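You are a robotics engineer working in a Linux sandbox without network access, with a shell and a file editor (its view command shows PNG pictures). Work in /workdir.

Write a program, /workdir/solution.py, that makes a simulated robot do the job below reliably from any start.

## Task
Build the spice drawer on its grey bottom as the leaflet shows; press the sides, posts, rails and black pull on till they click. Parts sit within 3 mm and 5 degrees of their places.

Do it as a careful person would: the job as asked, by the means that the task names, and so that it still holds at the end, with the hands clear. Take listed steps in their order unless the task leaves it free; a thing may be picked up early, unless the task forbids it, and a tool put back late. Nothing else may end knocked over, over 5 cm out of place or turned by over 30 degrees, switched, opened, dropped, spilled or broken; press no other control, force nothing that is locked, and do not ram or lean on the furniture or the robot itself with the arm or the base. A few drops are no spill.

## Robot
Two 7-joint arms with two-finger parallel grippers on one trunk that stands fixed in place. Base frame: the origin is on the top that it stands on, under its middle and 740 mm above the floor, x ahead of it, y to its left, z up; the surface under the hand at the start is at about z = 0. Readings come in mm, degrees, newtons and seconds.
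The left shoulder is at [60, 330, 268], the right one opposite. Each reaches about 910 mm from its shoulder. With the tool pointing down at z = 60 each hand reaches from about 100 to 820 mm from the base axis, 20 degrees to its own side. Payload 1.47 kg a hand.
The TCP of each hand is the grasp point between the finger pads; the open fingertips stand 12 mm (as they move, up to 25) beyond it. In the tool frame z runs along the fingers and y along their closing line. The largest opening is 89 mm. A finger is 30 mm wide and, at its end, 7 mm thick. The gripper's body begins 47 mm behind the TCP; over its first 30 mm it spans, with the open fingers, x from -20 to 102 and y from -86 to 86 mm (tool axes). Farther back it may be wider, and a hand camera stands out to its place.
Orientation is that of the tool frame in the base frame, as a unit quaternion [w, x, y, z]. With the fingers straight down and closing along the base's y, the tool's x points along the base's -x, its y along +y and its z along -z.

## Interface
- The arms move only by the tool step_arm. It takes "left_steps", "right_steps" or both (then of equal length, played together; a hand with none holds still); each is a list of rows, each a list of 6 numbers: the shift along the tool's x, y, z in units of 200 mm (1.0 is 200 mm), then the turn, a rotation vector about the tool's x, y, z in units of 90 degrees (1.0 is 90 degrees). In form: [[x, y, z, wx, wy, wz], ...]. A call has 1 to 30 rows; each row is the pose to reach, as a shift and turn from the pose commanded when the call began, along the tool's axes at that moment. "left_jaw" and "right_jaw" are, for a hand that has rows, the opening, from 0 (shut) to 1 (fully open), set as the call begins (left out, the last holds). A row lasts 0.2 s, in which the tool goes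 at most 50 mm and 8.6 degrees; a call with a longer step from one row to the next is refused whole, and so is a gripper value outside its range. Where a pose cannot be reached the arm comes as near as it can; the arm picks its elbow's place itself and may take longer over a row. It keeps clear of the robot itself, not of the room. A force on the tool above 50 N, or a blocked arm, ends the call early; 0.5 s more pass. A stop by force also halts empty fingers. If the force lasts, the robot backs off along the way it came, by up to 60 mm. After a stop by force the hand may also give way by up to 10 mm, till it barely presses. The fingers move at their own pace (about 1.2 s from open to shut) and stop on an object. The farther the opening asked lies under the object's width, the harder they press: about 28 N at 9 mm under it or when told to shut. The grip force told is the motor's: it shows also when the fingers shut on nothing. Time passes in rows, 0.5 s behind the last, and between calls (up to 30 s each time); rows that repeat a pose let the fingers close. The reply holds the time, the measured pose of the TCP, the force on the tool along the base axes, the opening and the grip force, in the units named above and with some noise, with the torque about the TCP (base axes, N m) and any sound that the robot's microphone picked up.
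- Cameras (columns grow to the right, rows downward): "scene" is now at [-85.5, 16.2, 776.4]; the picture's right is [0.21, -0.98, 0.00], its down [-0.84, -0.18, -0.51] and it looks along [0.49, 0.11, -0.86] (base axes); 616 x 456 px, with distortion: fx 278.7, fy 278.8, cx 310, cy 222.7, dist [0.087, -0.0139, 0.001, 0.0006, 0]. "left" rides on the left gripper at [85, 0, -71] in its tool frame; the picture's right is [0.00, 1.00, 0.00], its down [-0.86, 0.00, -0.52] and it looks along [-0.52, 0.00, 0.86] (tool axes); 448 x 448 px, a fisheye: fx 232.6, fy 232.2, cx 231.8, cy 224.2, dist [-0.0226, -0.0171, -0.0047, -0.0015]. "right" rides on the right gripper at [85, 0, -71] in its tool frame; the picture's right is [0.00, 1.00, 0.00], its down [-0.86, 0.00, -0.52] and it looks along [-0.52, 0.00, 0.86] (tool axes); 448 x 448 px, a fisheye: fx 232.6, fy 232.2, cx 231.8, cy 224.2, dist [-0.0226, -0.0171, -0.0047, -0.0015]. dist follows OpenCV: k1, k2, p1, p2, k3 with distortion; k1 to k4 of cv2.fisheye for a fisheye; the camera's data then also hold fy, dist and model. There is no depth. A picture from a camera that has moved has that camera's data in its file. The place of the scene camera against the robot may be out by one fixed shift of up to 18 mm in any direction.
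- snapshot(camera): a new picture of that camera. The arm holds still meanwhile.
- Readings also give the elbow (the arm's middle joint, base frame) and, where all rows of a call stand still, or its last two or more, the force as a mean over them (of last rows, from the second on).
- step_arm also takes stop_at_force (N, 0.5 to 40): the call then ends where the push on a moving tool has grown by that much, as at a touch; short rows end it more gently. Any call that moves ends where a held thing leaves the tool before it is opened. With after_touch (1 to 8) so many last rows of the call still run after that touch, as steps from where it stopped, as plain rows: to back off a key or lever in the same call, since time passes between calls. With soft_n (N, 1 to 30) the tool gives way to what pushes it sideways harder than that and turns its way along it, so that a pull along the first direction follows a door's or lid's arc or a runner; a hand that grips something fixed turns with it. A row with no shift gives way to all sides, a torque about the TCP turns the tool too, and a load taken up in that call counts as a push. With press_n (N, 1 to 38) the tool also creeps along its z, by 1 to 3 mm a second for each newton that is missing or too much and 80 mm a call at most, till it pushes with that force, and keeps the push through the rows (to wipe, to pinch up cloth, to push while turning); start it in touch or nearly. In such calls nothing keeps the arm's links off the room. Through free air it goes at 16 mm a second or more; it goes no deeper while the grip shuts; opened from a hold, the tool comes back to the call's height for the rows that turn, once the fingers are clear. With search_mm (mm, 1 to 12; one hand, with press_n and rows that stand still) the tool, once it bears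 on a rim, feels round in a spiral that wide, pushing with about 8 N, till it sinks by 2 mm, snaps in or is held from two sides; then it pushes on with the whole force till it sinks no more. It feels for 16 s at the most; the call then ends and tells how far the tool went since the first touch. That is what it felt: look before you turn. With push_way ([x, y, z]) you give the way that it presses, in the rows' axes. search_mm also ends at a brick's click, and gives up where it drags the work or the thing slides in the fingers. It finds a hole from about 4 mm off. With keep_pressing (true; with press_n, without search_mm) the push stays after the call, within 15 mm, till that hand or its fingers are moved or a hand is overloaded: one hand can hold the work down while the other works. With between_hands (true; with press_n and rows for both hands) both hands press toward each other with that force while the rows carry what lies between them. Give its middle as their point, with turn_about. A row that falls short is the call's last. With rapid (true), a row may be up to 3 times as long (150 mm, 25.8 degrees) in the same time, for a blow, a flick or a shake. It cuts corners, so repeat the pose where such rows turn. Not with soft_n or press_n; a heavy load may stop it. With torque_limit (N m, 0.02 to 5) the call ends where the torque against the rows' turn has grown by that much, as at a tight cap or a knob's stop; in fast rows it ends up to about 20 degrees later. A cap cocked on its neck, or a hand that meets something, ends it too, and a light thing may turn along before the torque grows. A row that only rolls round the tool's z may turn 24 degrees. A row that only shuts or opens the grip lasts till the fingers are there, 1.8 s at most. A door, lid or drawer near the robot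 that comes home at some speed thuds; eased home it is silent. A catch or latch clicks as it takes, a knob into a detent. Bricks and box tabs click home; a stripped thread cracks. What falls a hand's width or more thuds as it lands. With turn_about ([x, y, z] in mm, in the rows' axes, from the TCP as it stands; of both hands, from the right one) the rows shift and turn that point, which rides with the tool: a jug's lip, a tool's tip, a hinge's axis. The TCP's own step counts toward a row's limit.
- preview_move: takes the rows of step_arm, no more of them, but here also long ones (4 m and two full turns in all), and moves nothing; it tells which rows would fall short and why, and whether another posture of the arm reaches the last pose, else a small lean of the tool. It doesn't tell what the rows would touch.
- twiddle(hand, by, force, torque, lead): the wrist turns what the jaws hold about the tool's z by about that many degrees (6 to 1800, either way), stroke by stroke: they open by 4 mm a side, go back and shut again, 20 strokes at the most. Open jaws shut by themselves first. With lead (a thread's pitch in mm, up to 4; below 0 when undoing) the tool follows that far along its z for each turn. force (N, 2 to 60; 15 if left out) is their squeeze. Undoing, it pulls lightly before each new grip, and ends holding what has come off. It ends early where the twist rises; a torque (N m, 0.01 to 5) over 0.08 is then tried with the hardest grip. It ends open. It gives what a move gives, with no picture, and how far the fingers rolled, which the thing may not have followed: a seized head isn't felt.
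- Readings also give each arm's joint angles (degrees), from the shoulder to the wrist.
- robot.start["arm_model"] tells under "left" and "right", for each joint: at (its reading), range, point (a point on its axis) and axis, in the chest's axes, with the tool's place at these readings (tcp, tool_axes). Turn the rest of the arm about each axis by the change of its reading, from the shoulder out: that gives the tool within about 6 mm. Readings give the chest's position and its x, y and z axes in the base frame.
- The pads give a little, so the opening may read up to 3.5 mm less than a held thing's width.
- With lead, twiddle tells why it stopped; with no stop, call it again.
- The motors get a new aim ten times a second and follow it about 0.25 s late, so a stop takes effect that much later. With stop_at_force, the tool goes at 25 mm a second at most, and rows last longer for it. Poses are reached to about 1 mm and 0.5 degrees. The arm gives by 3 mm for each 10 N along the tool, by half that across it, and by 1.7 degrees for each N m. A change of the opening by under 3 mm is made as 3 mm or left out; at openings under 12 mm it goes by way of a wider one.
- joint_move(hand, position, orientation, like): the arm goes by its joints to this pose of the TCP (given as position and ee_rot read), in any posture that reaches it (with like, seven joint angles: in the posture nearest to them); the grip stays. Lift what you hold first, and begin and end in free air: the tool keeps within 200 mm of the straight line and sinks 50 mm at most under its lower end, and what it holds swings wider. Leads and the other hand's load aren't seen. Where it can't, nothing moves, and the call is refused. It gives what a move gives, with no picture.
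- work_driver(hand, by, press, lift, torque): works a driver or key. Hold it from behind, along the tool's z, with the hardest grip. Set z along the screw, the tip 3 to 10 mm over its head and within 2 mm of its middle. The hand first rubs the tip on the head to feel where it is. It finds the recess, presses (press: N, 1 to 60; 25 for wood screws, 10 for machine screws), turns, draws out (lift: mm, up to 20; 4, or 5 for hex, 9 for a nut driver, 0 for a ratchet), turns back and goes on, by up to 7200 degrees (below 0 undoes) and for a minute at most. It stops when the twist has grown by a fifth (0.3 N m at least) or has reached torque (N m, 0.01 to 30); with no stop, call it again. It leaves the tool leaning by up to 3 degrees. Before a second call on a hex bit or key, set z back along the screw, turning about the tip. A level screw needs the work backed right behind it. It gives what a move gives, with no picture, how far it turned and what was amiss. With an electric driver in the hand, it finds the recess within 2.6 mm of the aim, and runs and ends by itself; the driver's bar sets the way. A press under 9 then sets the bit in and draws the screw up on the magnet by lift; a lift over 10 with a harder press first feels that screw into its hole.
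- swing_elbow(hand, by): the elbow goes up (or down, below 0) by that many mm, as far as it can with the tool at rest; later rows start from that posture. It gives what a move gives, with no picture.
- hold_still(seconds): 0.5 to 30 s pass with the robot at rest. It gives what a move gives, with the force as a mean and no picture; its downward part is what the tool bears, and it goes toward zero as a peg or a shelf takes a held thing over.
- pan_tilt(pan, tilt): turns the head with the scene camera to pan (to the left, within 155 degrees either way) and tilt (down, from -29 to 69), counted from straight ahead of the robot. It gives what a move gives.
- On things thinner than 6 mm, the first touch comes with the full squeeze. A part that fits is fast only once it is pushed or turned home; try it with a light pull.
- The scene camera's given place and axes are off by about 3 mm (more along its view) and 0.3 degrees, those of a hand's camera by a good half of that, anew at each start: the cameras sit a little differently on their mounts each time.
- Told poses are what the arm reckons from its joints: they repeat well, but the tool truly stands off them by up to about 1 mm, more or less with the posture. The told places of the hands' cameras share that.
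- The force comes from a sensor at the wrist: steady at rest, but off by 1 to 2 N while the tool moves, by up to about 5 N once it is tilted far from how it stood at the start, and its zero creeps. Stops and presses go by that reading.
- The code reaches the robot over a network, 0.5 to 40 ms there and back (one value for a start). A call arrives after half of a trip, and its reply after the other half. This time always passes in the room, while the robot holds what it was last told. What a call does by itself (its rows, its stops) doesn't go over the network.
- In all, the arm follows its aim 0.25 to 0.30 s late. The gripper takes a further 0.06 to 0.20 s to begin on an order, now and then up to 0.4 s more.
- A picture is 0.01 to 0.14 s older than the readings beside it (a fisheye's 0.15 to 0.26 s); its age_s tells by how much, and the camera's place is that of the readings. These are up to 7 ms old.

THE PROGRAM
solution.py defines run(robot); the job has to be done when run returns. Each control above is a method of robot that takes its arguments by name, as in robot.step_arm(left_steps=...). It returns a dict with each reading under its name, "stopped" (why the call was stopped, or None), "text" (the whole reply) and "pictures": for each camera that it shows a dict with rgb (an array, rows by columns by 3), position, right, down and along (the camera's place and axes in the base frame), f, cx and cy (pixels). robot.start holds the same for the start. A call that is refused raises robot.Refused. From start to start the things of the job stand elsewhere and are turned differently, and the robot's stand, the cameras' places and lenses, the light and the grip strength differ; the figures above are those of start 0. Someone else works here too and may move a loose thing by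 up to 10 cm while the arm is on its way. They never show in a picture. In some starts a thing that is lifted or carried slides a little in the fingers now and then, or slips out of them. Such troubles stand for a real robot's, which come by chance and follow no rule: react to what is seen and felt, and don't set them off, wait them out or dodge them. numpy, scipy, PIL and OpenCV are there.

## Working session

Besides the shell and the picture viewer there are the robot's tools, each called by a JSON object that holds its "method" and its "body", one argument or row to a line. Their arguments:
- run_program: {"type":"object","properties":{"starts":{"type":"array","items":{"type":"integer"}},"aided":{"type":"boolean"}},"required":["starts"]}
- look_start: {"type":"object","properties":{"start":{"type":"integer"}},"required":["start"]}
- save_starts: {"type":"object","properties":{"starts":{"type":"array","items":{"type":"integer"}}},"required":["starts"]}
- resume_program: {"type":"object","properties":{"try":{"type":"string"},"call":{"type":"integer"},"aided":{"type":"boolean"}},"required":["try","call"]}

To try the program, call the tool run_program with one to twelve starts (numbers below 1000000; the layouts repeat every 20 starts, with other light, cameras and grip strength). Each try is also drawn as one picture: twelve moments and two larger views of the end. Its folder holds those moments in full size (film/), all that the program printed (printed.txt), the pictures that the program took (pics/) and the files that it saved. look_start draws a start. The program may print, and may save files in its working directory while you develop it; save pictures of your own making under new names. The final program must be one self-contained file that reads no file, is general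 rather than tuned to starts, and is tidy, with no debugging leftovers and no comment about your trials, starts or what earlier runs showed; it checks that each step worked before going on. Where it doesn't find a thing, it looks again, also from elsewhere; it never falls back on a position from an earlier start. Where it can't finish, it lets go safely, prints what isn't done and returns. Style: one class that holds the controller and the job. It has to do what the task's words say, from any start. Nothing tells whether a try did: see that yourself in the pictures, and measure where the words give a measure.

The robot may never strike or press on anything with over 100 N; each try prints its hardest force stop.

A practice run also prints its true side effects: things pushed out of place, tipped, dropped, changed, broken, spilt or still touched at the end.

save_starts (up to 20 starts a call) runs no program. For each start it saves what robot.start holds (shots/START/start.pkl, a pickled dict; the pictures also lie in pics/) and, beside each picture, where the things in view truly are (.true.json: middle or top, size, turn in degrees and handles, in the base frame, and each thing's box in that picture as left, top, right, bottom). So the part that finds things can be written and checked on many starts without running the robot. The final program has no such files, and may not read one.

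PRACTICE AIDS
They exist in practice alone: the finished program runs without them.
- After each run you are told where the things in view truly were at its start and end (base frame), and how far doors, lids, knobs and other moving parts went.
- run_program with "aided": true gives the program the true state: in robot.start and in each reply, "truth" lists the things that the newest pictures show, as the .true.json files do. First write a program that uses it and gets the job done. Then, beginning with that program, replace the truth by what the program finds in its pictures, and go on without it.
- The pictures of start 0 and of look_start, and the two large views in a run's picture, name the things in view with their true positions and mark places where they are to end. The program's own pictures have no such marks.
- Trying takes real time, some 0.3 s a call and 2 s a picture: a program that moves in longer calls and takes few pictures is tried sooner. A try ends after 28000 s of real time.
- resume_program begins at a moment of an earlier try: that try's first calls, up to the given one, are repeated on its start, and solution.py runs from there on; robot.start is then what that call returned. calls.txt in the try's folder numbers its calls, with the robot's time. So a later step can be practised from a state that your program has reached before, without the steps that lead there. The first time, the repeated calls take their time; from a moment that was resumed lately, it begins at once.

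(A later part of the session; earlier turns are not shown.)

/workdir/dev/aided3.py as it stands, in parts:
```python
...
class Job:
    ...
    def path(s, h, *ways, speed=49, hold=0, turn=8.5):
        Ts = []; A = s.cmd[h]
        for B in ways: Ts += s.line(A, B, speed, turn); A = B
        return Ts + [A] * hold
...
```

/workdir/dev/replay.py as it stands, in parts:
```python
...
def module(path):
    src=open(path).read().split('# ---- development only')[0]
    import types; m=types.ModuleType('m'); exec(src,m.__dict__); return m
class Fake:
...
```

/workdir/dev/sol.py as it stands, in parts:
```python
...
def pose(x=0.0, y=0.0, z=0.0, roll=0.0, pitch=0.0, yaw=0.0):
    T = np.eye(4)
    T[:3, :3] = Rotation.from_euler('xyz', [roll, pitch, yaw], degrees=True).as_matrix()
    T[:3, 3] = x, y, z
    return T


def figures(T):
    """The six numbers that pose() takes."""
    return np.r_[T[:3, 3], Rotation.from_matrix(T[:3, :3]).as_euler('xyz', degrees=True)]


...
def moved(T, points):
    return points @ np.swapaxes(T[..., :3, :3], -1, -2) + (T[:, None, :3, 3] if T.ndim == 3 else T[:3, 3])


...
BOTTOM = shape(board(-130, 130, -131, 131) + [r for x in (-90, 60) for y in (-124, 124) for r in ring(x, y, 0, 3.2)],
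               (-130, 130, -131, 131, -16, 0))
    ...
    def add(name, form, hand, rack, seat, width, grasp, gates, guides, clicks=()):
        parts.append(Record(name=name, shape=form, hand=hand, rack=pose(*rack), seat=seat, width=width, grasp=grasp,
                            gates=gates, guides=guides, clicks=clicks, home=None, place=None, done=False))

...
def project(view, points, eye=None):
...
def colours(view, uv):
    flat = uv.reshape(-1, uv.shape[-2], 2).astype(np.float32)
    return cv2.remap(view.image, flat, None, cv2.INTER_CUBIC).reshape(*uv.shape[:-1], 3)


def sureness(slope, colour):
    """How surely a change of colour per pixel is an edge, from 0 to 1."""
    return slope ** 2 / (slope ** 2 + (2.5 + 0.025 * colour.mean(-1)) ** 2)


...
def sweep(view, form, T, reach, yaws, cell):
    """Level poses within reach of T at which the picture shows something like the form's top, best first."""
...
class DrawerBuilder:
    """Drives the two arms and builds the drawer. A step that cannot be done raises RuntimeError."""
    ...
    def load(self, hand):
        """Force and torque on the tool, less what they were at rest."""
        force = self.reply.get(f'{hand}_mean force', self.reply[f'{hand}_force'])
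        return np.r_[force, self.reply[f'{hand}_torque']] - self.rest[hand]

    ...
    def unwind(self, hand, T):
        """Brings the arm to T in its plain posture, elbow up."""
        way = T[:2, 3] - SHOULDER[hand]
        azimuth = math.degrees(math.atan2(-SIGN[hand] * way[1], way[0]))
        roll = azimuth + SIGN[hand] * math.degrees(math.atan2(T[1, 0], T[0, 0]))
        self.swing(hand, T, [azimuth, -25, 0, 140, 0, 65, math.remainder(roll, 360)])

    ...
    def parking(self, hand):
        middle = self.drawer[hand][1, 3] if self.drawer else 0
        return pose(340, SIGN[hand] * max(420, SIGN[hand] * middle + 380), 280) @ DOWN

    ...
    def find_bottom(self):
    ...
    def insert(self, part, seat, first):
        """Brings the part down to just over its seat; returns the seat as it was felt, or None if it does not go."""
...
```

```bash
cd /workdir; sed -n 980,1300p dev/sol.py; cat dev/rec.py; cat dev/x7.py
```

```text
            if self.heard[latest:][-1:] != ['pop'] or part.shape is RAIL or part.shape is PULL:
                break
        return 'snap' in self.heard[since:]

    def fasten(self):
        """Presses on again whatever has sprung open as the work went on; tells whether all joints are closed.

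        The sides spring open most easily and are tried first. Each round presses harder and takes in more parts.
        """
        fastened = [part for part in self.parts if part.done and part.clicks]
        railed = [part.hand for part in fastened if part.shape is RAIL]
        sides = [part for part in fastened if 'bottom' in part.guides]
        posts = [part for part in fastened if part.shape is POST and part.hand not in railed]
        tops = [part for part in fastened if part.shape is RAIL or part.shape is PULL]
        for parts, force in ((sides, 14), (posts, 18), (sides, 20), (tops, 45), (sides, 14), (posts, 35), (sides, 32), (sides, 20)):
            for part in parts:
                if self.joints() < len(fastened):
                    self.push_home(part, force)
        return self.joints() >= len(fastened)

    def check(self, part):
        """Looks whether the part sits where it belongs."""
        for rise, yaw in ((75, 8), (110, -10)):
            self.travel(part.hand, turned(raised(self.seat(part) @ part.grip, rise), yaw), part.width + 14, height=0)
            view = self.look(part.hand)
            seat = self.see_drawer(view, part)
            if seat is not None:
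                f = fit(view, part.shape.strokes, seat, (2, 2, 0, 0, 0, 0), (1.5, 1.5, 1, 0, 0.5, 0.4), self.solids(part.hand))
                if f.score > 0.5 and norm(f.pose[:3, 3] - seat[:3, 3]) < 3:
                    return True
        return False

    def put_back(self, part):
        """Stands the held part in its rack again and lets go."""
        hand, rim = part.hand, min(12, part.gates[0].height)
        self.travel(hand, raised(part.home @ part.grip, rim + 50), height=self.safe_height(part) + 25)
        self.sound(part, part.home @ pose(0, 3.5, rim))
        self.peck(part, part.home, Gate(rim))
        self.go(hand, raised(part.home @ part.grip, -4), step=3, stop_at_force=6)
        self.let_go(part, part.home)

    def let_go(self, part, place):
        self.set_jaw(part.hand, part.width + 14)
        self.held, part.place = None, place
        self.go(part.hand, raised(self.aim[part.hand], 40))

    def bring_in(self, part, first):
        """Takes the held part to its seat, presses it down and lets go; tells whether it got there."""
        hand = part.hand
        for first, height in ((first, self.safe_height(part)), (1 - first, 0)):
            seen = self.present(part, height) if self.holding(part) else None
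            if seen is None:
                return False
            seat = self.insert(part, seen, first)
            if seat is not None:
                self.go(hand, raised(seat @ part.grip, 1.5))
                self.press(hand, raised(seat @ part.grip, 0.5), 18 if part.clicks else 5, listen='bottom' in part.guides)
                self.let_go(part, seat)
                return True
            jammed = self.reply['stopped']
            self.go(hand, at_height(self.aim[hand], (seen @ part.grip)[2, 3] + part.gates[0].height + 24), step=8)
            if jammed:
                break
        return False

    # Getting back a part that has slipped out

    def gripping(self, hand):
        return self.reply[f'{hand}_width'] > 2 and self.reply[f'{hand}_finger_force'] > 5

    def orbit(self, hand, spot):
        """Views from four sides of what lies under a spot; the hand stays over the kit."""
        drawer = self.drawer[hand]
        way = moved(drawer, moved(inv(drawer), spot).clip((-180, -450, 0), (90, 450, 999)))[:2] - SHOULDER[hand]
        self.travel(hand, pose(*SHOULDER[hand] + way * max(1, 240 / norm(way)), spot[2]) @ DOWN, 0)
        T, views = self.aim[hand], []
        for yaw in (105, 35, -35, -105):
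            if self.go(hand, T @ pose(yaw=yaw), hold=2):
                views.append(self.look(hand))
        self.go(hand, T)
        return views

    def hunt(self, part, heading):
        """Looks about for a part, and again from close by wherever it seems to lie; returns its pose and the relief.

        The longer the hunt goes on, the less clearly the best find has to show.
        """
        hand, form, drawer = part.hand, part.shape, self.drawer[part.hand]
        last = self.tool(hand)[:2, 3]
        self.rise(hand, 200)
        solids = [(drawer, KIT)] + self.solids(hand, part)
        relief, views, spots, finds = Relief(solids), [], [], []
        for xy in (last, part.home[:2, 3] + (60, 60 * SIGN[hand]), drawer[:2, 3], last - (110, 0), last + (130, 0), last + (0, 160 * SIGN[hand])):
            spots.append(np.r_[xy, 200])
            for closer in range(4):
                for view in self.orbit(hand, spots[-1]):
                    mark_edges(view, solids, [(drawer, LEAFLET)])
                    views = views[-15:] + [view]
                found = Search(form, views, self.rng, relief).about(spots, heading)
                middle = (found.pose @ form.core)[:3, 3]
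                if closer and norm(middle[:2] - spots[-1][:2]) < 30:
                    finds.append(Search(form, views[-4 if form is POST else -8:], self.rng, relief).near([found.pose], heading))
                    best = max(finds, key=lambda find: find.share)
                    if best.share > 0.5 - 0.035 * len(finds):
                        return best.pose, relief
                    break
                floor = middle[2] - relief.clearance(middle[None], 40)
                spots.append(np.r_[middle[:2], max(100, max(floor, middle[2]) + 2 * form.half[1:].max() + 50)])
        raise RuntimeError(f'the {part.name} is not to be found')

    def drag(self, hand, plan):
        """Drags a part along with the shut fingertips pressed on it."""
        self.travel(hand, raised(plan.pose, 30), 0)
        if not self.go(hand, raised(plan.pose, -8), step=5, stop_at_force=4):
            self.go(hand, raised(self.aim[hand], -4))
            self.go(hand, pose(*plan.shift) @ self.aim[hand], step=5, stop_at_force=20)
        self.go(hand, raised(self.aim[hand], 40))

    def snatch(self, part, grasp):
        """Makes the grasp and lifts the part; tells whether the hand has got it, and nothing else."""
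        def got_it(slant):
            return self.gripping(hand) and -7 < self.reply[f'{hand}_width'] - grasp.width < 4 + 25 * slant

        hand, T = part.hand, grasp.pose
        self.travel(hand, T @ pose(z=-45), grasp.opening)
        self.go(hand, T, step=5, stop_at_force=5)
        short = -(inv(T) @ self.tool(hand))[2, 3]
        part.grip = grasp.grip @ pose(z=-short)
        if short < grasp.depth - 1:
            self.set_jaw(hand, 0)
            if got_it(grasp.slant):
                T = self.aim[hand]
                if self.go(hand, raised(T, 60), step=5, stop_at_force=20) and got_it(grasp.slant / 4):
                    return True
                self.go(hand, T, step=5, stop_at_force=8)
            self.set_jaw(hand, grasp.opening)
        self.go(hand, self.aim[hand] @ pose(z=-45))
        return False

    def hang(self, part, station, lean):
        """Holds the part on end at the station, for the other hand to take from above; tells whether that has got it."""
        hand, other, form = part.hand, OTHER[part.hand], part.shape
        self.travel(hand, pose(380, 60 * SIGN[hand], 330) @ DOWN, height=330)
        if not self.gripping(hand):
            return False
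        self.swing(hand, station @ pose(pitch=-lean), STATION_POSTURE)
        core = self.tool(hand) @ inv(part.grip) @ form.core
        top = core[:3, 3] + core[:3, 0] * np.sign(core[2, 0]) * form.half[0]
        yaw = 0 if form is POST else (SIGN[hand] * math.degrees(math.atan2(core[1, 2], core[0, 2])) + 45) % 180 - 45
        fingers = moved(self.tool(hand), np.array([-18, 0, FINGERTIPS]))
        T = pose(*top[:2], max(top[2] + 3, fingers[2] + FINGERTIPS), yaw=SIGN[hand] * yaw) @ DOWN
        self.set_jaw(other, part.width + 40)
        self.unwind(other, raised(T, 50))
        if self.go(other, T, step=5, stop_at_force=6):
            self.set_jaw(other, 0)
        if not self.gripping(other):
            self.go(other, raised(T, 50), jaws={other: part.width + 40})
            self.unwind(other, self.parking(other))
            return False
        part.grip = inv(self.tool(hand) @ inv(part.grip)) @ self.tool(other)
        self.set_jaw(hand, FULL_OPENING)
        self.go(hand, self.aim[hand] @ pose(z=-90), station @ pose(-20, 0, -110))
        return self.gripping(other)

    def take_over(self, part, station):
        """Looks at the hanging part from all sides, has it turned top first and takes it in the usual grip."""
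        hand, other, form = part.hand, OTHER[part.hand], part.shape
        hung = pose(*station[:3, 3] + (0, 0, form.half[0])) @ DOWN
        views = []
        self.go(other, turned(hung, 45 * SIGN[hand]))
        for yaw in (-70, 15, 100, 185):
            self.go(other, turned(hung, yaw * SIGN[hand]), hold=2)
            view, (tool, fingers) = self.look(hand), self.fingers(other)
            view.eye, view.fingers = inv(tool) @ view.eye, (inv(tool) @ view.tool, view.fingers[1])
            mark_edges(view, [(np.eye(4), fingers)])
            views.append(view)
        guess = inv(part.grip)
        found = Search(form, views, self.rng).near([guess] * 3, guess[:3, 0], (5, 3))
        if found.share < 0.4:
            return False
        part.grip = self.choose_grip(part) @ pose(yaw=180 * (found.pose[2, 0] < 0))
        T = station @ inv(found.pose @ part.grip)
        self.go(other, turned(hung, 45 * SIGN[hand]))
        self.go(other, T, hold=2)
        self.go(hand, station @ pose(z=-45), jaws={hand: part.width + 24})
        if self.go(hand, station, step=5, stop_at_force=6):
            self.set_jaw(hand, 0)
        if not self.holding(part):
            self.go(hand, station @ pose(-20, 0, -110), jaws={hand: FULL_OPENING})
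            return False
        self.set_jaw(other, part.width + 24)
        self.go(other, T @ pose(z=-50))
        self.unwind(other, self.parking(other))
        return True

    def rerack(self, part, lean):
        """Stands a part that is held anyhow in its rack, by way of the other hand.

        That hand keeps a post, which hangs upright in it, and stands it in a hole that both hands reach.
        The front needs no second hand if it is held by its top edge, where it would be too heavy to hold out sideways.
        """
        hand, other = part.hand, OTHER[part.hand]
        station = pose(380, 0, 300, pitch=90, yaw=-90 * SIGN[hand])
        if part.shape is FRONT and part.grip[2, 2] < -0.9:
            self.rise(hand, 300)
        elif not self.hang(part, station, lean):
            return False
        elif part.shape is POST:
            self.unwind(hand, self.parking(hand))
            part.hand, part.home = other, self.drawer[other] @ SPARE_HOLE
            part.grip = pose(z=norm((inv(POST.core) @ part.grip)[:3, 3]) - POST.half[0]) @ DOWN
        elif any(self.take_over(part, station) for _ in range(2)):
            self.unwind(hand, pose(380, 60 * SIGN[hand], 330) @ DOWN)
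        else:
            return False
        self.unwind(part.hand, at_height(part.home @ part.grip, 300))
        self.held = part
        self.put_back(part)
        self.rise(part.hand, 250)
        self.unwind(part.hand, self.parking(part.hand))
        part.hand = hand
        return True

    def lay_down(self):
        """Lowers whatever a hand still holds onto the empty racks beside the drawer and lets go."""
        for hand in filter(self.gripping, SIGN):
            T = self.drawer[hand] @ pose(0, 260 * SIGN[hand], 290) @ DOWN
            self.rise(hand, 280)
            self.unwind(hand, T)
            self.go(hand, at_height(T, 30), step=5, stop_at_force=4)
            self.set_jaw(hand, self.reply[f'{hand}_width'] + 25)
            self.go(hand, T)

    def retrieve(self, part):
        """Finds a part that is not where it should be and stands it in its rack; tells if it is on its seat instead.

        If it lies too close to other things to be gripped well, it is first moved into the open.
        """
        hand, form, missed = part.hand, part.shape, []
        heading = (self.tool(hand) @ inv(part.grip))[:3, 0]
        for _ in range(8):
            self.lay_down()
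            place, relief = self.hunt(part, heading)
            heading = place[:3, 0]
            standing = form is POST and abs(place[2, 2]) > 0.95
            if standing:
                place = pose(*(place @ POST.core)[:3, 3] + (0, 0, POST.half[0]))
            to_seat, to_rack = (min((figures(inv(goal) @ T) for T in lookalikes(form, place)), key=lambda q: norm(q[3:]))
                                for goal in (self.seat(part), part.home))
            if np.all(np.abs(to_seat) < (3, 3, 3, 6, 2, 2)):
                part.place = self.seat(part)
                return True
            if standing or np.all(np.abs(to_rack) < (25, 3, 2.5, 8, 1.5, 2)):
                part.home = part.place = place if standing else part.home @ pose(to_rack[0])
                return False
            grasp = plan_grasp(part, place, relief, missed, self.rng)
            if grasp.cost + 5 * len(missed) > 20:
                detour = plan_grasp(part, place, relief, missed, self.rng, True) if form is POST else plan_drag(part, place, relief, self.rng)
                if detour.cost + 5 < grasp.cost and form is POST:
                    grasp = detour
                elif detour.cost + 5 < grasp.cost:
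                    self.drag(hand, detour)
                    continue
            missed.append(grasp.pose)
            if grasp.cost < 99 and self.snatch(part, grasp) and not grasp.by_ends and self.rerack(part, grasp.lean):
                return False
        raise RuntimeError(f'the {part.name} cannot be picked up')

    # The job

    def confirm(self, part, since):
        """Tells whether a part that was let go on its seat is in, and presses it home if it has yet to snap."""
        if part.clicks:
            return 'snap' in self.heard[since:] or any(self.push_home(part, 45) for _ in range(2))
        return self.check(part)

    def fit_part(self, part):
        for attempt in range(6):
            since = len(self.heard)
            if self.pick(part) and self.bring_in(part, 1 - attempt % 2) and self.confirm(part, since):
                break
            if self.held and self.holding(part):
                self.put_back(part)
            else:
                self.held = None
                if self.retrieve(part) and (not part.clicks or self.confirm(part, since)):
                    break
            self.fasten()
        else:
            raise RuntimeError(f'the {part.name} does not go in')
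        part.done = True

    def build(self):
        for hand in SIGN:
            self.unwind(hand, self.parking(hand))
        self.find_bottom()
        for hand in ('right', 'left'):
            self.calibrate(hand)
        for part in self.parts:
            part.home = part.place = self.drawer[part.hand] @ part.rack
        for part in self.parts:
            self.fit_part(part)
            if part.name in ('right side', 'post 4', 'pull'):
                self.fasten()
        if self.joints() < sum(bool(part.clicks) for part in self.parts):
            raise RuntimeError('a joint does not stay closed')

    def run(self):
        try:
            self.build()
        except (RuntimeError, self.robot.Refused) as trouble:
            print(f'Stopped: {trouble}.')
            if self.held:
                self.put_back(self.held)
        self.play({hand: self.way_home(hand) for hand in self.aim})
        missing = [part.name for part in self.parts if not part.done]
        print('Not done: ' + ', '.join(missing) if missing else 'The drawer is built.')


def run(robot):
    DrawerBuilder(robot).run()


# ---- development only
import pickle, sys, time, warnings
warnings.filterwarnings('ignore', 'Gimbal')
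np.set_printoptions(precision=2, suppress=True, linewidth=170)
_LOG = open('dev.txt', 'w')
def say(*a): print(*a, file=_LOG, flush=True)
class Rec:
    def __init__(s, r): s.r = r; s.start = r.start; s.Refused = r.Refused; s.f = open('rec.pkl', 'wb'); pickle.dump(r.start, s.f); s.n = 0; s.truth = None
    def __getattr__(s, name):
        def call(**kw):
            out = getattr(s.r, name)(**kw); s.n += 1
            pickle.dump((name, kw, out), s.f); s.f.flush()
            if out.get('truth'): s.truth = out['truth']
            if out.get('heard'): say('      heard', out['heard'], out.get('time_s'))
            if out.get('stopped'): say('      STOP', out['stopped'])
            if 'out of reach' in out.get('text', ''): say('      SHORT', [l for l in out['text'].split('\n') if 'out of reach' in l])
            return out
        return call
_fit = fit
def fit(view, strokes, T, span, slack, solids):
    f = _fit(view, strokes, T, span, slack, solids)
    who = sys._getframe(1).f_code.co_name
    if who not in ('<listcomp>', 'attempt', 'find_bottom', 'calibrate'): say('   fit', who, figures(inv(T) @ f.pose), '%.2f' % f.score, len(getattr(f, 'hits', ())))
    return f
_near = Search.near
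def near(q, guesses, heading, stages=()):
    f = _near(q, guesses, heading, stages); b, part = NOW; C = f.pose @ q.form.core
    if q.relief: say('  R   found', figures(inv(b.drawer[part.hand]) @ C).round(), 'share %.2f' % f.share, b.true(part, C[:3, 3]))
    else: say('  R   in hand', figures(inv(guesses[0] @ q.form.core) @ C).round(1), 'share %.2f' % f.share)
    return f
Search.near = near
class Dev(DrawerBuilder):
    def go(s, hand, *a, **k):
        ok = super().go(hand, *a, **k)
        fr = sys._getframe(1); who = fr.f_code.co_name; l = fr.f_locals
        if who == 'press' and 'height' not in l: say('     #%d press' % s.robot.n, (s.tool(hand) - l['T'])[:3, 3].round(1), s.load(hand)[:3].round(1))
        if who == 'sound' and l.get('height') == 3: say('     #%d insert' % s.robot.n, 'err', figures(s.held.grip @ inv(s.aim[hand]) @ s.tool(hand) @ inv(s.held.grip)), s.load(hand)[:3].round(1))
        return ok
    def feel(s, part, seat, gate, ends):
        o = super().feel(part, seat, gate, ends)
        M = inv(seat) @ s.tool(part.hand) @ inv(part.grip)
        e = moved(M, np.array([[-gate.half, 0, gate.edge], [gate.half, 0, gate.edge]])) - [[-gate.half, 0, gate.edge + gate.height], [gate.half, 0, gate.edge + gate.height]]
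        f = lambda a: ' '.join('%4.1f' % v for v in a)
        say('     #%d g%g aim' % (s.robot.n, gate.height), f(np.delete(ends.T.ravel(), 1)), '| is', f(np.delete(e.T.ravel(), 1)), '| F', f(np.r_[o[:, 0].sum(), o.T.ravel()[2:]]))
        return o
    def fit_part(s, part):
        say(part.name, s.reply['time_s'], '#%d' % s.robot.n)
        super().fit_part(part)
        if STOP_AFTER == part.name: raise RuntimeError('dev stop')
    def true(s, part, near):
        key = next(v for k, v in {'post': 'post', 'side': 'side', 'back': 'back', 'front': 'front', 'oak': 'oak div', 'walnut': 'walnut', 'rail': 'gallery', 'pull': 'pull'}.items() if k in part.name)
        ts = [t for t in s.robot.truth or [] if key in t['name']]
        t = min(ts, key=lambda t: norm(t['centre'] - near)) if ts else None
        return t and 'err %s tilt %s' % ((near - t['centre']).round(1), t['tilt'])
    def pick(s, part):
        ok = super().pick(part)
        if ok and part.name in DROPS and s.holding(part):
            DROPS.remove(part.name); u = DICE.uniform; hand = part.hand
            if u() < FAR:
                T = at_height(s.aim[hand], s.safe_height(part)); s.go(hand, T)
                L = line(T, at_height(s.seat(part) @ part.grip, T[2, 3]), 10); T = L[int(u() * len(L))]
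            else:
                T = raised(s.aim[hand], u(10, 110)); s.go(hand, T); k = (T[2, 3] - (part.home @ part.grip)[2, 3]) / 120
                T = pose(u(-15, 15) * k, u(-15, 15) * k) @ T @ pose(roll=u(-20, 20) * k, pitch=u(-6, 6) * k, yaw=u(-10, 10) * k)
            s.go(hand, T); s.set_jaw(hand, FULL_OPENING); say('  R DROPPED', part.name, '#%d' % s.robot.n, figures(inv(part.home @ part.grip) @ T).round())
        return ok
    def orbit(s, hand, spot):
        r = super().orbit(hand, spot); say('  R orbit #%d' % s.robot.n, moved(inv(s.drawer[hand]), spot).round()); return r
    def hunt(s, part, heading):
        global NOW
        NOW = s, part; return super().hunt(part, heading)
    def snatch(s, part, g):
        say('  R grasp #%d cost %.1f w %.0f open %.0f depth %.0f lean %.0f tilt %.0f' % (s.robot.n, g.cost, g.width, g.opening, g.depth, g.lean, np.degrees(np.arccos(-g.pose[2, 2]))))
        r = super().snatch(part, g); say('  R snatch', r, s.reply[part.hand + '_width'], 'short %.1f' % -(inv(g.grip) @ part.grip)[2, 3]); return r
    def hang(s, part, *a):
        r = super().hang(part, *a); say('  R hang', r, '#%d' % s.robot.n, s.reply[OTHER[part.hand] + '_width']); return r
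    def take_over(s, part, *a):
        r = super().take_over(part, *a); say('  R take_over', r, '#%d' % s.robot.n, s.reply[part.hand + '_width'], 'reversed' * bool(part.grip[0, 0] < 0)); return r
    def lay_down(s):
        if any(map(s.gripping, SIGN)): say('  R lay_down', '#%d' % s.robot.n)
        super().lay_down()
    def drag(s, hand, p):
        say('  R drag #%d' % s.robot.n, p.shift.round(), 'cost %.1f tilt %.0f' % (p.cost, np.degrees(np.arccos(-p.pose[2, 2])))); super().drag(hand, p)
    def retrieve(s, part):
        t = s.reply['time_s']; say('  R retrieve', part.name, '#%d' % s.robot.n); r = super().retrieve(part); say('  R retrieved', r, '%.0f s' % (s.reply['time_s'] - t)); return r
    def solve_mount(s, hand):
        r = super().solve_mount(hand); say('   mount', hand, figures(s.mount[hand]), ); return r
    def insert(s, part, seat, first=0):
        r = super().insert(part, seat, first); say('   felt', None if r is None else figures(inv(seat) @ r), 'grip', figures(part.grip @ DOWN)); return r
    def sound(s, part, rim):
        z = part.grip[2, 3]; super().sound(part, rim)
        if part.grip[2, 3] != z: say('   SLID by touch %.1f #%d' % (part.grip[2, 3] - z, s.robot.n))
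    def holding(s, part):
        ok = super().holding(part)
        if not ok and s.held is part and sys._getframe(1).f_code.co_name != 'grip':
            say('   NOT HOLDING in', sys._getframe(1).f_code.co_name, s.reply[part.hand + '_width'])
        return ok
    def see_drawer(s, view, part):
        if s.robot.truth and s.held:
            N = view.tool @ inv(part.grip)
            t = min(s.robot.truth, key=lambda t: norm(np.array(t['centre']) - N[:3, 3] + (0, 0, 20)))
            say('   TRUE', t['name'], moved(inv(N), np.array(t['centre'], float)).round(1), 'tilt', t.get('tilt'))
        return super().see_drawer(view, part)
    def fasten(s):
        say('FASTEN', s.joints(), s.reply['time_s'], '#%d' % s.robot.n); r = super().fasten(); say('   fastened', r, s.joints()); return r
    def check(s, part):
        r = super().check(part)
        if not r: say('   CHECK FAILED')
        return r
    def straighten(s, hand):
        n = s.robot.n; super().straighten(hand)
        if s.robot.n > n: say('   straightened', np.round(s.reply[hand + '_joint angles']))
    def put_back(s, part):
        say('   SET DOWN #%d' % s.robot.n); super().put_back(part)
    def push_home(s, part, *a):
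        say('   push_home', part.name, a, 0); return super().push_home(part, *a)
STOP_AFTER = None; DROPS = []; FAR = 0.2; DICE = None
def dice(robot):
    global DICE
    DICE = np.random.default_rng(int(np.asarray(robot.start['pictures']['scene']['rgb']).sum()))
def run(robot):
    Dev(Rec(robot)).run()
def resumed(robot):
    b = Dev(Rec(robot)); d = pickle.load(open('/workdir/dev/state.pkl', 'rb'))
    for p, q in zip(b.parts, d.pop('parts')): p.__dict__.update(q)
    held = d.pop('held'); b.held = next((p for p in b.parts if p.name == held), None); b.__dict__.update(d)
    return b

def run(robot):
    dice(robot); b = Dev(Rec(robot))
    names = [str(n) for n in DICE.choice([p.name for p in b.parts if p.name != 'front'], 5, replace=False)]
    if DICE.random() < 0.5: names[0] = 'front'
    say('plan', names); DROPS.extend(names)
    b.run()
```

```bash
cd /workdir; ls runs | tail -30; ls runs/035_start162 runs/035_start162/pics; cat dev/pics.py; cat dev/replay.py; cat dev/ov.sh dev/rl.sh dev/lg.sh; df -h . | tail -1
```

```text
033_start132
033_start133
033_start134
033_start135
033_start137
033_start139
034_start140
034_start142
034_start144
034_start151
034_start153
034_start23
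034_start37
034_start43
034_start48
034_start55
034_start57
034_start58
035_start160
035_start161
035_start162
035_start164
035_start166
035_start168
035_start171
035_start172
035_start173
035_start177
035_start179
035_start55
runs/035_start162:
calls.txt
dev.txt
film
film.png
pics
printed.txt
rec.pkl
solution.py

runs/035_start162/pics:
000_left.json
000_left.png
000_right.json
000_right.png
000_scene.json
000_scene.png
005_left.json
005_left.png
009_right.json
009_right.png
012_left.json
012_left.png
014_left.json
014_left.png
017_right.json
017_right.png
"""python dev/pics.py RUN COLS SCALE n... : sheet of the snapshots at these calls -> v/a.png"""
import sys; sys.path.insert(0,'/workdir/dev')
import cam, cv2
from replay import *
s,c=load(sys.argv[1]); ims=[]
for n in map(int,sys.argv[4:]):
    p=list(c[n-1][2]['pictures'].values())[0]; im=np.ascontiguousarray(np.asarray(p['rgb'])[...,::-1])
    im=(255*(im/255.)**0.75).astype(np.uint8)
    im=cv2.resize(im,None,fx=float(sys.argv[3]),fy=float(sys.argv[3]),interpolation=cv2.INTER_CUBIC); cv2.putText(im,str(n),(5,20),0,.7,(0,255,255),2); ims.append(im)
cam.sheet(ims,int(sys.argv[2]),'a')
import pickle, sys, numpy as np, importlib.util, os
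def load(run):
    f=open(f'/workdir/runs/{run}/rec.pkl','rb'); start=pickle.load(f); calls=[]
    while True:
        try: calls.append(pickle.load(f))
        except EOFError: break
    return start,calls
def module(path):
    src=open(path).read().split('# ---- development only')[0]
    import types; m=types.ModuleType('m'); exec(src,m.__dict__); return m
class Fake:
    class Refused(Exception): pass
    def __init__(s,run): s.start,s.calls=load(run); s.n=0; s.hook=None
    def __getattr__(s,name):
        def call(**kw):
            nm,k,out=s.calls[s.n]; assert nm==name,(nm,name,s.n); s.n+=1
            if s.hook: s.hook(s.n,nm,k,out)
            return out
        return call
#!/bin/bash
# overview of runs: dev/ov.sh 025
for d in /workdir/runs/$1*; do echo "== $(basename $d)"; awk '
/^[a-zF]/ {name=$1 ($2 ~ /^[0-9]$/ ? $2 : ($3 ~ /^[0-9]$/ ? $3 : "")); if ($1=="left"||$1=="right") name=substr($1,1,1) $2; if ($1=="FASTEN") name="FASTEN" $2; printf " | %s", name}
/heard/ {s=$0; n=gsub(/snap/,"",s); for(i=0;i<n;i++) printf " S"; n=gsub(/pop/,"",s); for(i=0;i<n;i++) printf " P"; if (s ~ /thud/) printf " THUD"}
/SLID/ {printf " slid%s", $4}
/felt None/ {printf " fail"}
/SET DOWN/ {printf " regrip"}
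/NOT HOLDING/ {printf " DROP"}
/push_home/ {printf " <%s%s>", substr($2,1,1), substr($3,1,1)}
/fastened/ {printf " =%s", $3}
/STOP/ {printf " stop"}
/SHORT/ {printf " short"}
END {print ""}' $d/dev.txt; done
#!/bin/bash
# recovery log: dev/rl.sh 033_start13[01]   (only the last find of each hunt)
for d in /workdir/runs/$1*; do echo "== $(basename $d)"; grep -E "^ +R |SHORT|CHECK|felt None|SET DOWN|50 N" $d/dev.txt | grep -v "R orbit" | sed -E 's/ +/ /g; s/\[ /[/g; s/ \]/]/g; s/-0\. /0 /g; s/\. / /g; s/\.\]/]/g; s/^ R//; s/; the commanded.*//; s/ grip \[.*//; s/ err / e/; s/share //; s/ cost / c/' | awk '/^ found/ {f=$0; n++; next} {if (n) print f, "(" n ")"; n=0; print} END {if (n) print f, "(" n ")"}' | cut -c1-120 | awk '/^ (snatch|hang|take_over|in hand|retrieved|felt|SET|lay_down|grasp|drag)/ {printf " |%s", $0; next} {printf "\n%s", $0} END {print ""}' | grep -v '^$'; done
#!/bin/bash
# dev/lg.sh RUN FROM [TO]
sed -n "/^$2/,/^${3:-zzz}/p" /workdir/runs/$1/dev.txt | sed -E 's/ +/ /g; s/\[ /[/g; s/ \]/]/g; s/-0\. /0 /g; s/ 0\. / 0 /g; s/; the commanded.*//; s/np.float64//g' | cut -c1-170
/dev/vda        252G  6.2G   75G   8% /
```

```bash
cd /workdir; python dev/pics.py 035_start162 3 1 5 9 12 14 17; cat > dev/b1.py <<'E'
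import sys; sys.path.insert(0,'/workdir/dev')
from replay import *
m=module('/workdir/dev/sol.py'); np.set_printoptions(precision=2,suppress=True)
r=Fake(sys.argv[1]); b=m.DrawerBuilder(r)
_f=m.fit
def fit(view,strokes,T,*a):
    f=_f(view,strokes,T,*a); print('  ',m.figures(f.pose),'%.2f'%f.score,len(getattr(f,'strokes',())),len(strokes)); return f
m.fit=fit
_l=b.look
def look(h):
    v=_l(h); print(h,r.n, v.image.mean()); return v
b.look=look
for h in m.SIGN: b.unwind(h,b.parking(h))
try: b.find_bottom()
except Exception as e: print(e)
E
python dev/b1.py 035_start162
```

```text
left 4 111.00865
   [327.61 168.08  31.09   0.32  -0.02  -0.15] 0.74 138 138
   [327.56 168.06  31.08   0.34  -0.04  -0.17] 0.73 138 138
   [327.13 169.25  29.84  -0.16   0.38   0.89] 0.73 135 138
   [286.08 -94.34  29.15   0.03  -0.06  -0.01] 0.58 132 138
   [336.7  -89.52  33.05  -0.28   0.    -0.17] 0.66 128 138
   [337.41 -94.43  28.93  -0.08  -0.03  -0.04] 0.58 129 138
   [352.62 168.24  31.95  -0.06   0.21   0.13] 0.55 138 138
   [ 295.48 -116.57   31.41    0.06    0.04   -9.  ] 0.42 130 138
right 7 87.19617
   [ 335.23 -162.96   32.21   -0.33   -0.1     0.1 ] 0.67 138 138
   [ 282.97 -141.6    29.96    0.13    0.19    0.18] 0.57 138 138
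   [ 335.29 -111.89   30.19   -0.15    0.13   -0.02] 0.59 138 138
   [ 285.06 -153.1    30.43    0.15    0.12    1.97] 0.54 133 138
   [ 335.4  -141.53   30.4    -0.01    0.18    0.1 ] 0.57 138 138
   [ 286.01 -163.35   33.03    0.05    0.25    0.11] 0.68 129 138
   [ 286.06 -142.94   33.61    0.06    0.12    0.11] 0.57 138 138
   [ 335.19 -172.43   31.87   -0.04   -0.05   -2.27] 0.44 138 138
left 9 101.040695
   [327.03 173.38  29.86   0.72   0.09  -0.24] 0.75 138 138
   [337.98 434.66  28.47   0.01  -0.1   -0.13] 0.60 138 138
   [338.08 507.61  29.47   0.4    0.01  -0.1 ] 0.72 131 138
   [338.   434.76  28.45  -0.04  -0.08  -0.16] 0.61 138 138
   [327.07 173.4   29.87   0.72   0.1   -0.26] 0.75 135 138
   [337.99 434.98  29.68   0.25  -0.21   0.24] 0.57 138 138
   [337.23 443.81  33.17   0.09   0.05  -0.09] 0.61 138 138
   [290.08 507.02  31.72  -0.22   0.17  -0.05] 0.67 132 138
left 11 102.268425
   [ 345.77 -154.05   31.42    0.17    0.08    0.18] 0.65 123 138
   [329.85 168.12  31.69   0.16  -0.12  -0.1 ] 0.76 114 138
   [ 297.95 -155.48   32.42   -0.17   -0.04    1.5 ] 0.55 120 138
   [ 346.35 -170.06   34.89   -0.     -0.02   -0.13] 0.60 123 138
   [344.9  -89.45  27.79   0.16   0.01   0.15] 0.65 122 138
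   [ 295.26 -154.33   31.08    0.01    0.06    0.28] 0.58 119 138
   [ 296.81 -170.13   33.96   -0.15   -0.04   -0.42] 0.55 119 138
   [344.88 -89.5   27.49   0.09  -0.05   0.15] 0.66 124 138
right 13 98.1145
   [ 281.37 -162.46   29.88   -0.01    0.08   -0.11] 0.63 131 138
   [ 294.03 -161.33   30.34   -0.29   -0.11   -1.39] 0.59 133 138
   [ 281.74 -162.34   30.08   -0.16    0.17    0.12] 0.65 131 138
   [ 279.12 -295.38   27.78    0.06   -0.14   -0.12] 0.58 131 138
   [ 283.65 -162.55   30.9    -0.38    0.52    0.61] 0.62 132 138
   [ 287.99 -163.61   29.93    0.03   -0.16   -4.55] 0.50 132 138
   [ 337.93 -175.94   31.22   -0.06   -0.04   -7.16] 0.38 130 138
   [ 334.48 -171.93   32.19    0.04    0.12    0.14] 0.62 131 138
the grey bottom is not to be seenTraceback (most recent call last):
  File "/workdir/dev/pics.py", line 7, in <module>
    p=list(c[n-1][2]['pictures'].values())[0]; im=np.ascontiguousarray(np.asarray(p['rgb'])[...,::-1])
      ~~~~~~~~~~~~~~~~~~~~~~~~~~~~~~~~~~~~^^^
IndexError: list index out of range
```

View /workdir/v/a.png

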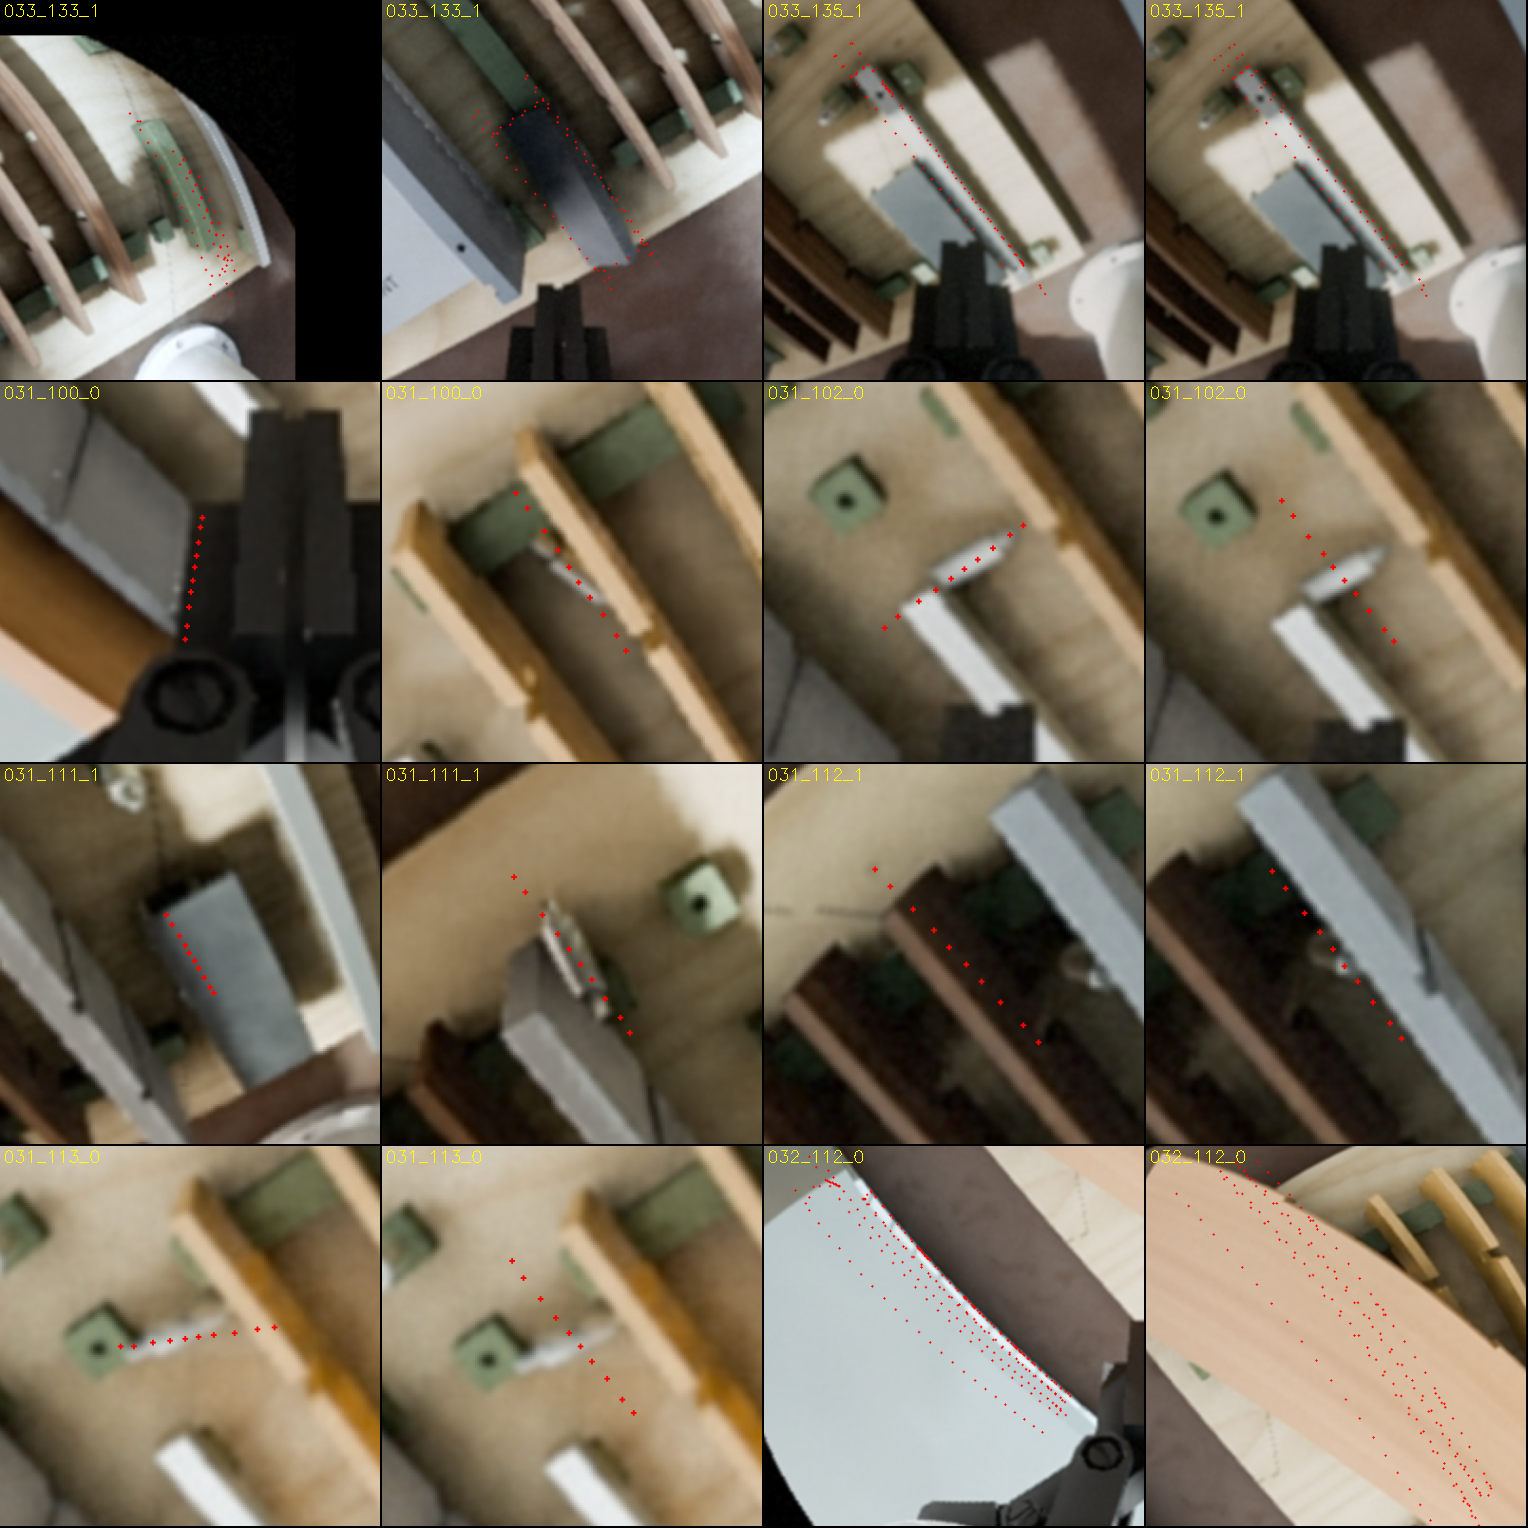

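```bash
cd /workdir; python dev/pics.py 035_start162 3 1.1 4 9 11
```

```text
(no output)
```

View /workdir/v/a.png

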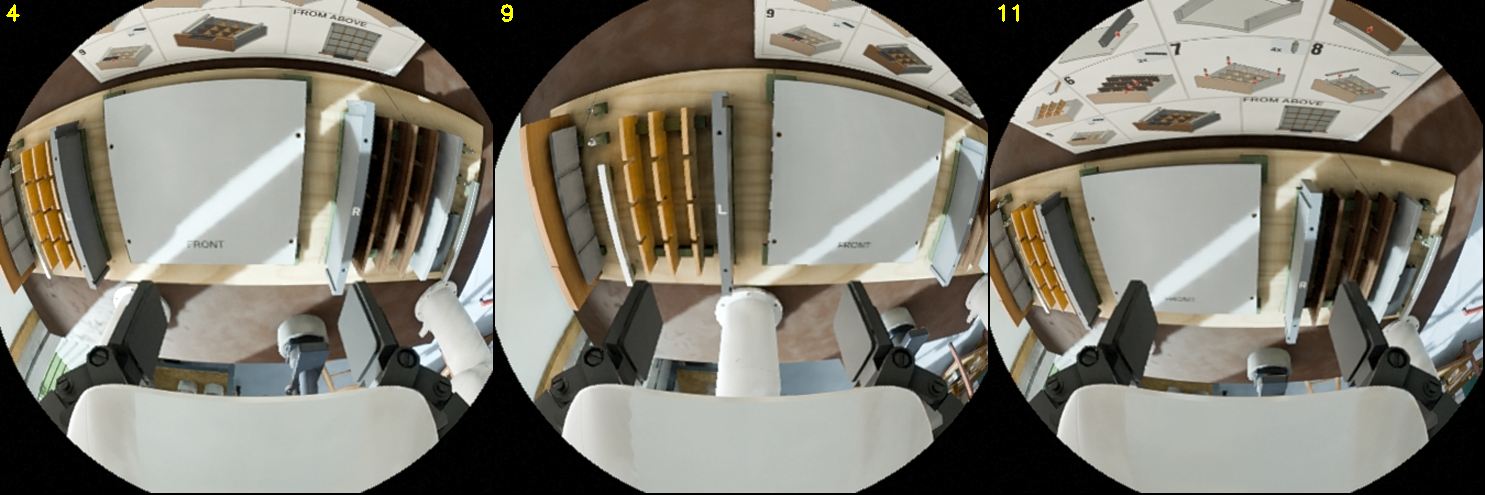

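```bash
cd /workdir; cat > dev/b2.py <<'E'
import sys, glob; sys.path.insert(0,'/workdir/dev')
from replay import *
import cv2
from numpy.linalg import norm
m=module('/workdir/dev/sol.py'); np.set_printoptions(precision=2,suppress=True)
K={0:(355,120),2:(305,170),4:(355,20),11:(355,70),12:(305,220),13:(305,20),17:(305,70)}
for k,l in {0:(1,3,5,6,7,10,16),2:(8,9,14,15),4:(19,),11:(18,)}.items():
    for j in l: K[j]=K[k]
def first(run):
    f=open(run+'/rec.pkl','rb'); s=pickle.load(f); out=[]; last=s
    for i in range(16):
        try: n,k,o=pickle.load(f)
        except EOFError: break
        if n=='snapshot': out.append((k['camera'],o,last))
        else: last=o
    return out
def busy(view,T):
    grid=np.stack(np.meshgrid(*[np.arange(-114,115,3.)]*2,0),-1)[:,:,0]
    P=m.moved(T,grid); flat=m.colours(view,m.project(view,P))
    dx,dy=np.gradient(flat,axis=(0,1))
    return m.sureness(np.hypot(norm(dx,axis=-1),norm(dy,axis=-1)),flat).mean()
seen=set()
for run in sorted(glob.glob('runs/0[23]*_start*'))[::-1]:
    st=int(run.split('start')[1])
    if st in seen or not os.path.exists(run+'/rec.pkl'): continue
    try: L=first(run)
    except Exception as e: continue
    if not L or L[0][0]!='left' or abs(L[0][2]['left_position'][2]-270)>3: continue
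    seen.add(st)
    hand,o,last=L[0]
    class R:
        start=last
        def snapshot(s,camera): return o
    b=m.DrawerBuilder(R()); view=b.look(hand)
    fits=[m.fit(view,m.BOTTOM.strokes,T,(5,5,0,0,0,2),(8,8,4,.3,.3,3),[]) for T in m.sweep(view,m.BOTTOM,m.pose(350,100,31),240,range(-30,31,3),3.)]
    B=np.array(K[st%20])+(18,0)
    t=[(f.score,busy(view,f.pose)) for f in fits if norm(f.pose[:2,3]-B)<9]; fl=[(f.score,busy(view,f.pose)) for f in fits if norm(f.pose[:2,3]-B)>=9]
    key=lambda a:a[0]-a[1]
    print(st,'T',np.array(max(t,key=key)) if t else None,'F',np.array(max(fl,key=key)) if fl else None, 'bestF %.2f'%max([a[0] for a in fl]+[0]),flush=True)
E
timeout 550 python dev/b2.py | paste - - | column -t -s$'\t'
```

```text
bash: column: command not found
```

```bash
cd /workdir; timeout 570 python dev/b2.py | paste - -
```

```text
55 T [0.93 0.05] F [0.64 0.72] bestF 0.64	179 T [0.89 0.15] F [0.55 0.83] bestF 0.55
177 T [0.94 0.08] F [0.53 0.16] bestF 0.59	173 T [0.93 0.09] F [0.67 0.79] bestF 0.67
172 T [0.95 0.12] F [0.68 0.77] bestF 0.68	171 T [0.91 0.12] F [0.62 0.17] bestF 0.62
168 T [0.89 0.04] F [0.55 0.06] bestF 0.55	166 T [0.96 0.07] F [0.61 0.15] bestF 0.61
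164 T [0.96 0.12] F [0.56 0.8 ] bestF 0.56	162 T [0.74 0.17] F [0.55 0.21] bestF 0.66
161 T [0.95 0.12] F [0.63 0.2 ] bestF 0.63	160 T [0.95 0.06] F [0.61 0.14] bestF 0.61
58 T [0.95 0.19] F [0.62 0.24] bestF 0.66	57 T [0.92 0.09] F [0.54 0.17] bestF 0.65
48 T [0.9  0.05] F [0.59 0.75] bestF 0.61	43 T [0.95 0.06] F [0.61 0.13] bestF 0.61
37 T [0.9  0.15] F [0.58 0.16] bestF 0.63	23 T [0.94 0.16] F [0.62 0.21] bestF 0.62
153 T [0.93 0.1 ] F [0.66 0.81] bestF 0.66	151 T [0.96 0.14] F [0.55 0.2 ] bestF 0.62
144 T [0.96 0.07] F [0.54 0.82] bestF 0.54	142 T [0.94 0.05] F [0.62 0.75] bestF 0.62
140 T [0.92 0.07] F [0.6  0.14] bestF 0.60	139 T [0.98 0.15] F [0.56 0.83] bestF 0.56
137 T [0.95 0.16] F [0.55 0.24] bestF 0.67	135 T [0.94 0.09] F [0.63 0.71] bestF 0.63
134 T [0.94 0.09] F [0.57 0.76] bestF 0.57	133 T [0.91 0.14] F [0.63 0.82] bestF 0.63
132 T [0.97 0.14] F [0.72 0.74] bestF 0.72	131 T [0.94 0.24] F [0.63 0.3 ] bestF 0.63
130 T [0.92 0.14] F [0.62 0.21] bestF 0.62	117 T [0.79 0.11] F [0.55 0.19] bestF 0.67
113 T [0.91 0.16] F [0.66 0.84] bestF 0.66	112 T [0.93 0.05] F [0.68 0.78] bestF 0.68
111 T [0.95 0.12] F [0.63 0.2 ] bestF 0.65	104 T [0.95 0.09] F [0.6  0.83] bestF 0.60
102 T [0.93 0.15] F [0.59 0.2 ] bestF 0.59	100 T [0.96 0.05] F [0.61 0.11] bestF 0.61
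128 T [0.94 0.07] F [0.57 0.73] bestF 0.57	125 T [0.93 0.13] F [0.62 0.19] bestF 0.62
121 T [0.94 0.13] F [0.62 0.2 ] bestF 0.62	2 T [0.94 0.24] F [0.61 0.78] bestF 0.61
0 T [0.96 0.11] F [0.43 0.1 ] bestF 0.52	62 T [0.89 0.07] F [0.57 0.09] bestF 0.57
61 T [0.97 0.06] F [0.61 0.14] bestF 0.61	60 T [0.94 0.11] F [0.48 0.18] bestF 0.48
59 T [0.97 0.08] F [0.59 0.82] bestF 0.59	56 T [0.94 0.08] F [0.61 0.15] bestF 0.61
54 T [0.94 0.13] F [0.59 0.14] bestF 0.59	53 T [0.93 0.07] F [0.47 0.82] bestF 0.47
52 T [0.94 0.17] F [0.67 0.77] bestF 0.67	44 T [0.96 0.12] F [0.54 0.79] bestF 0.54
```

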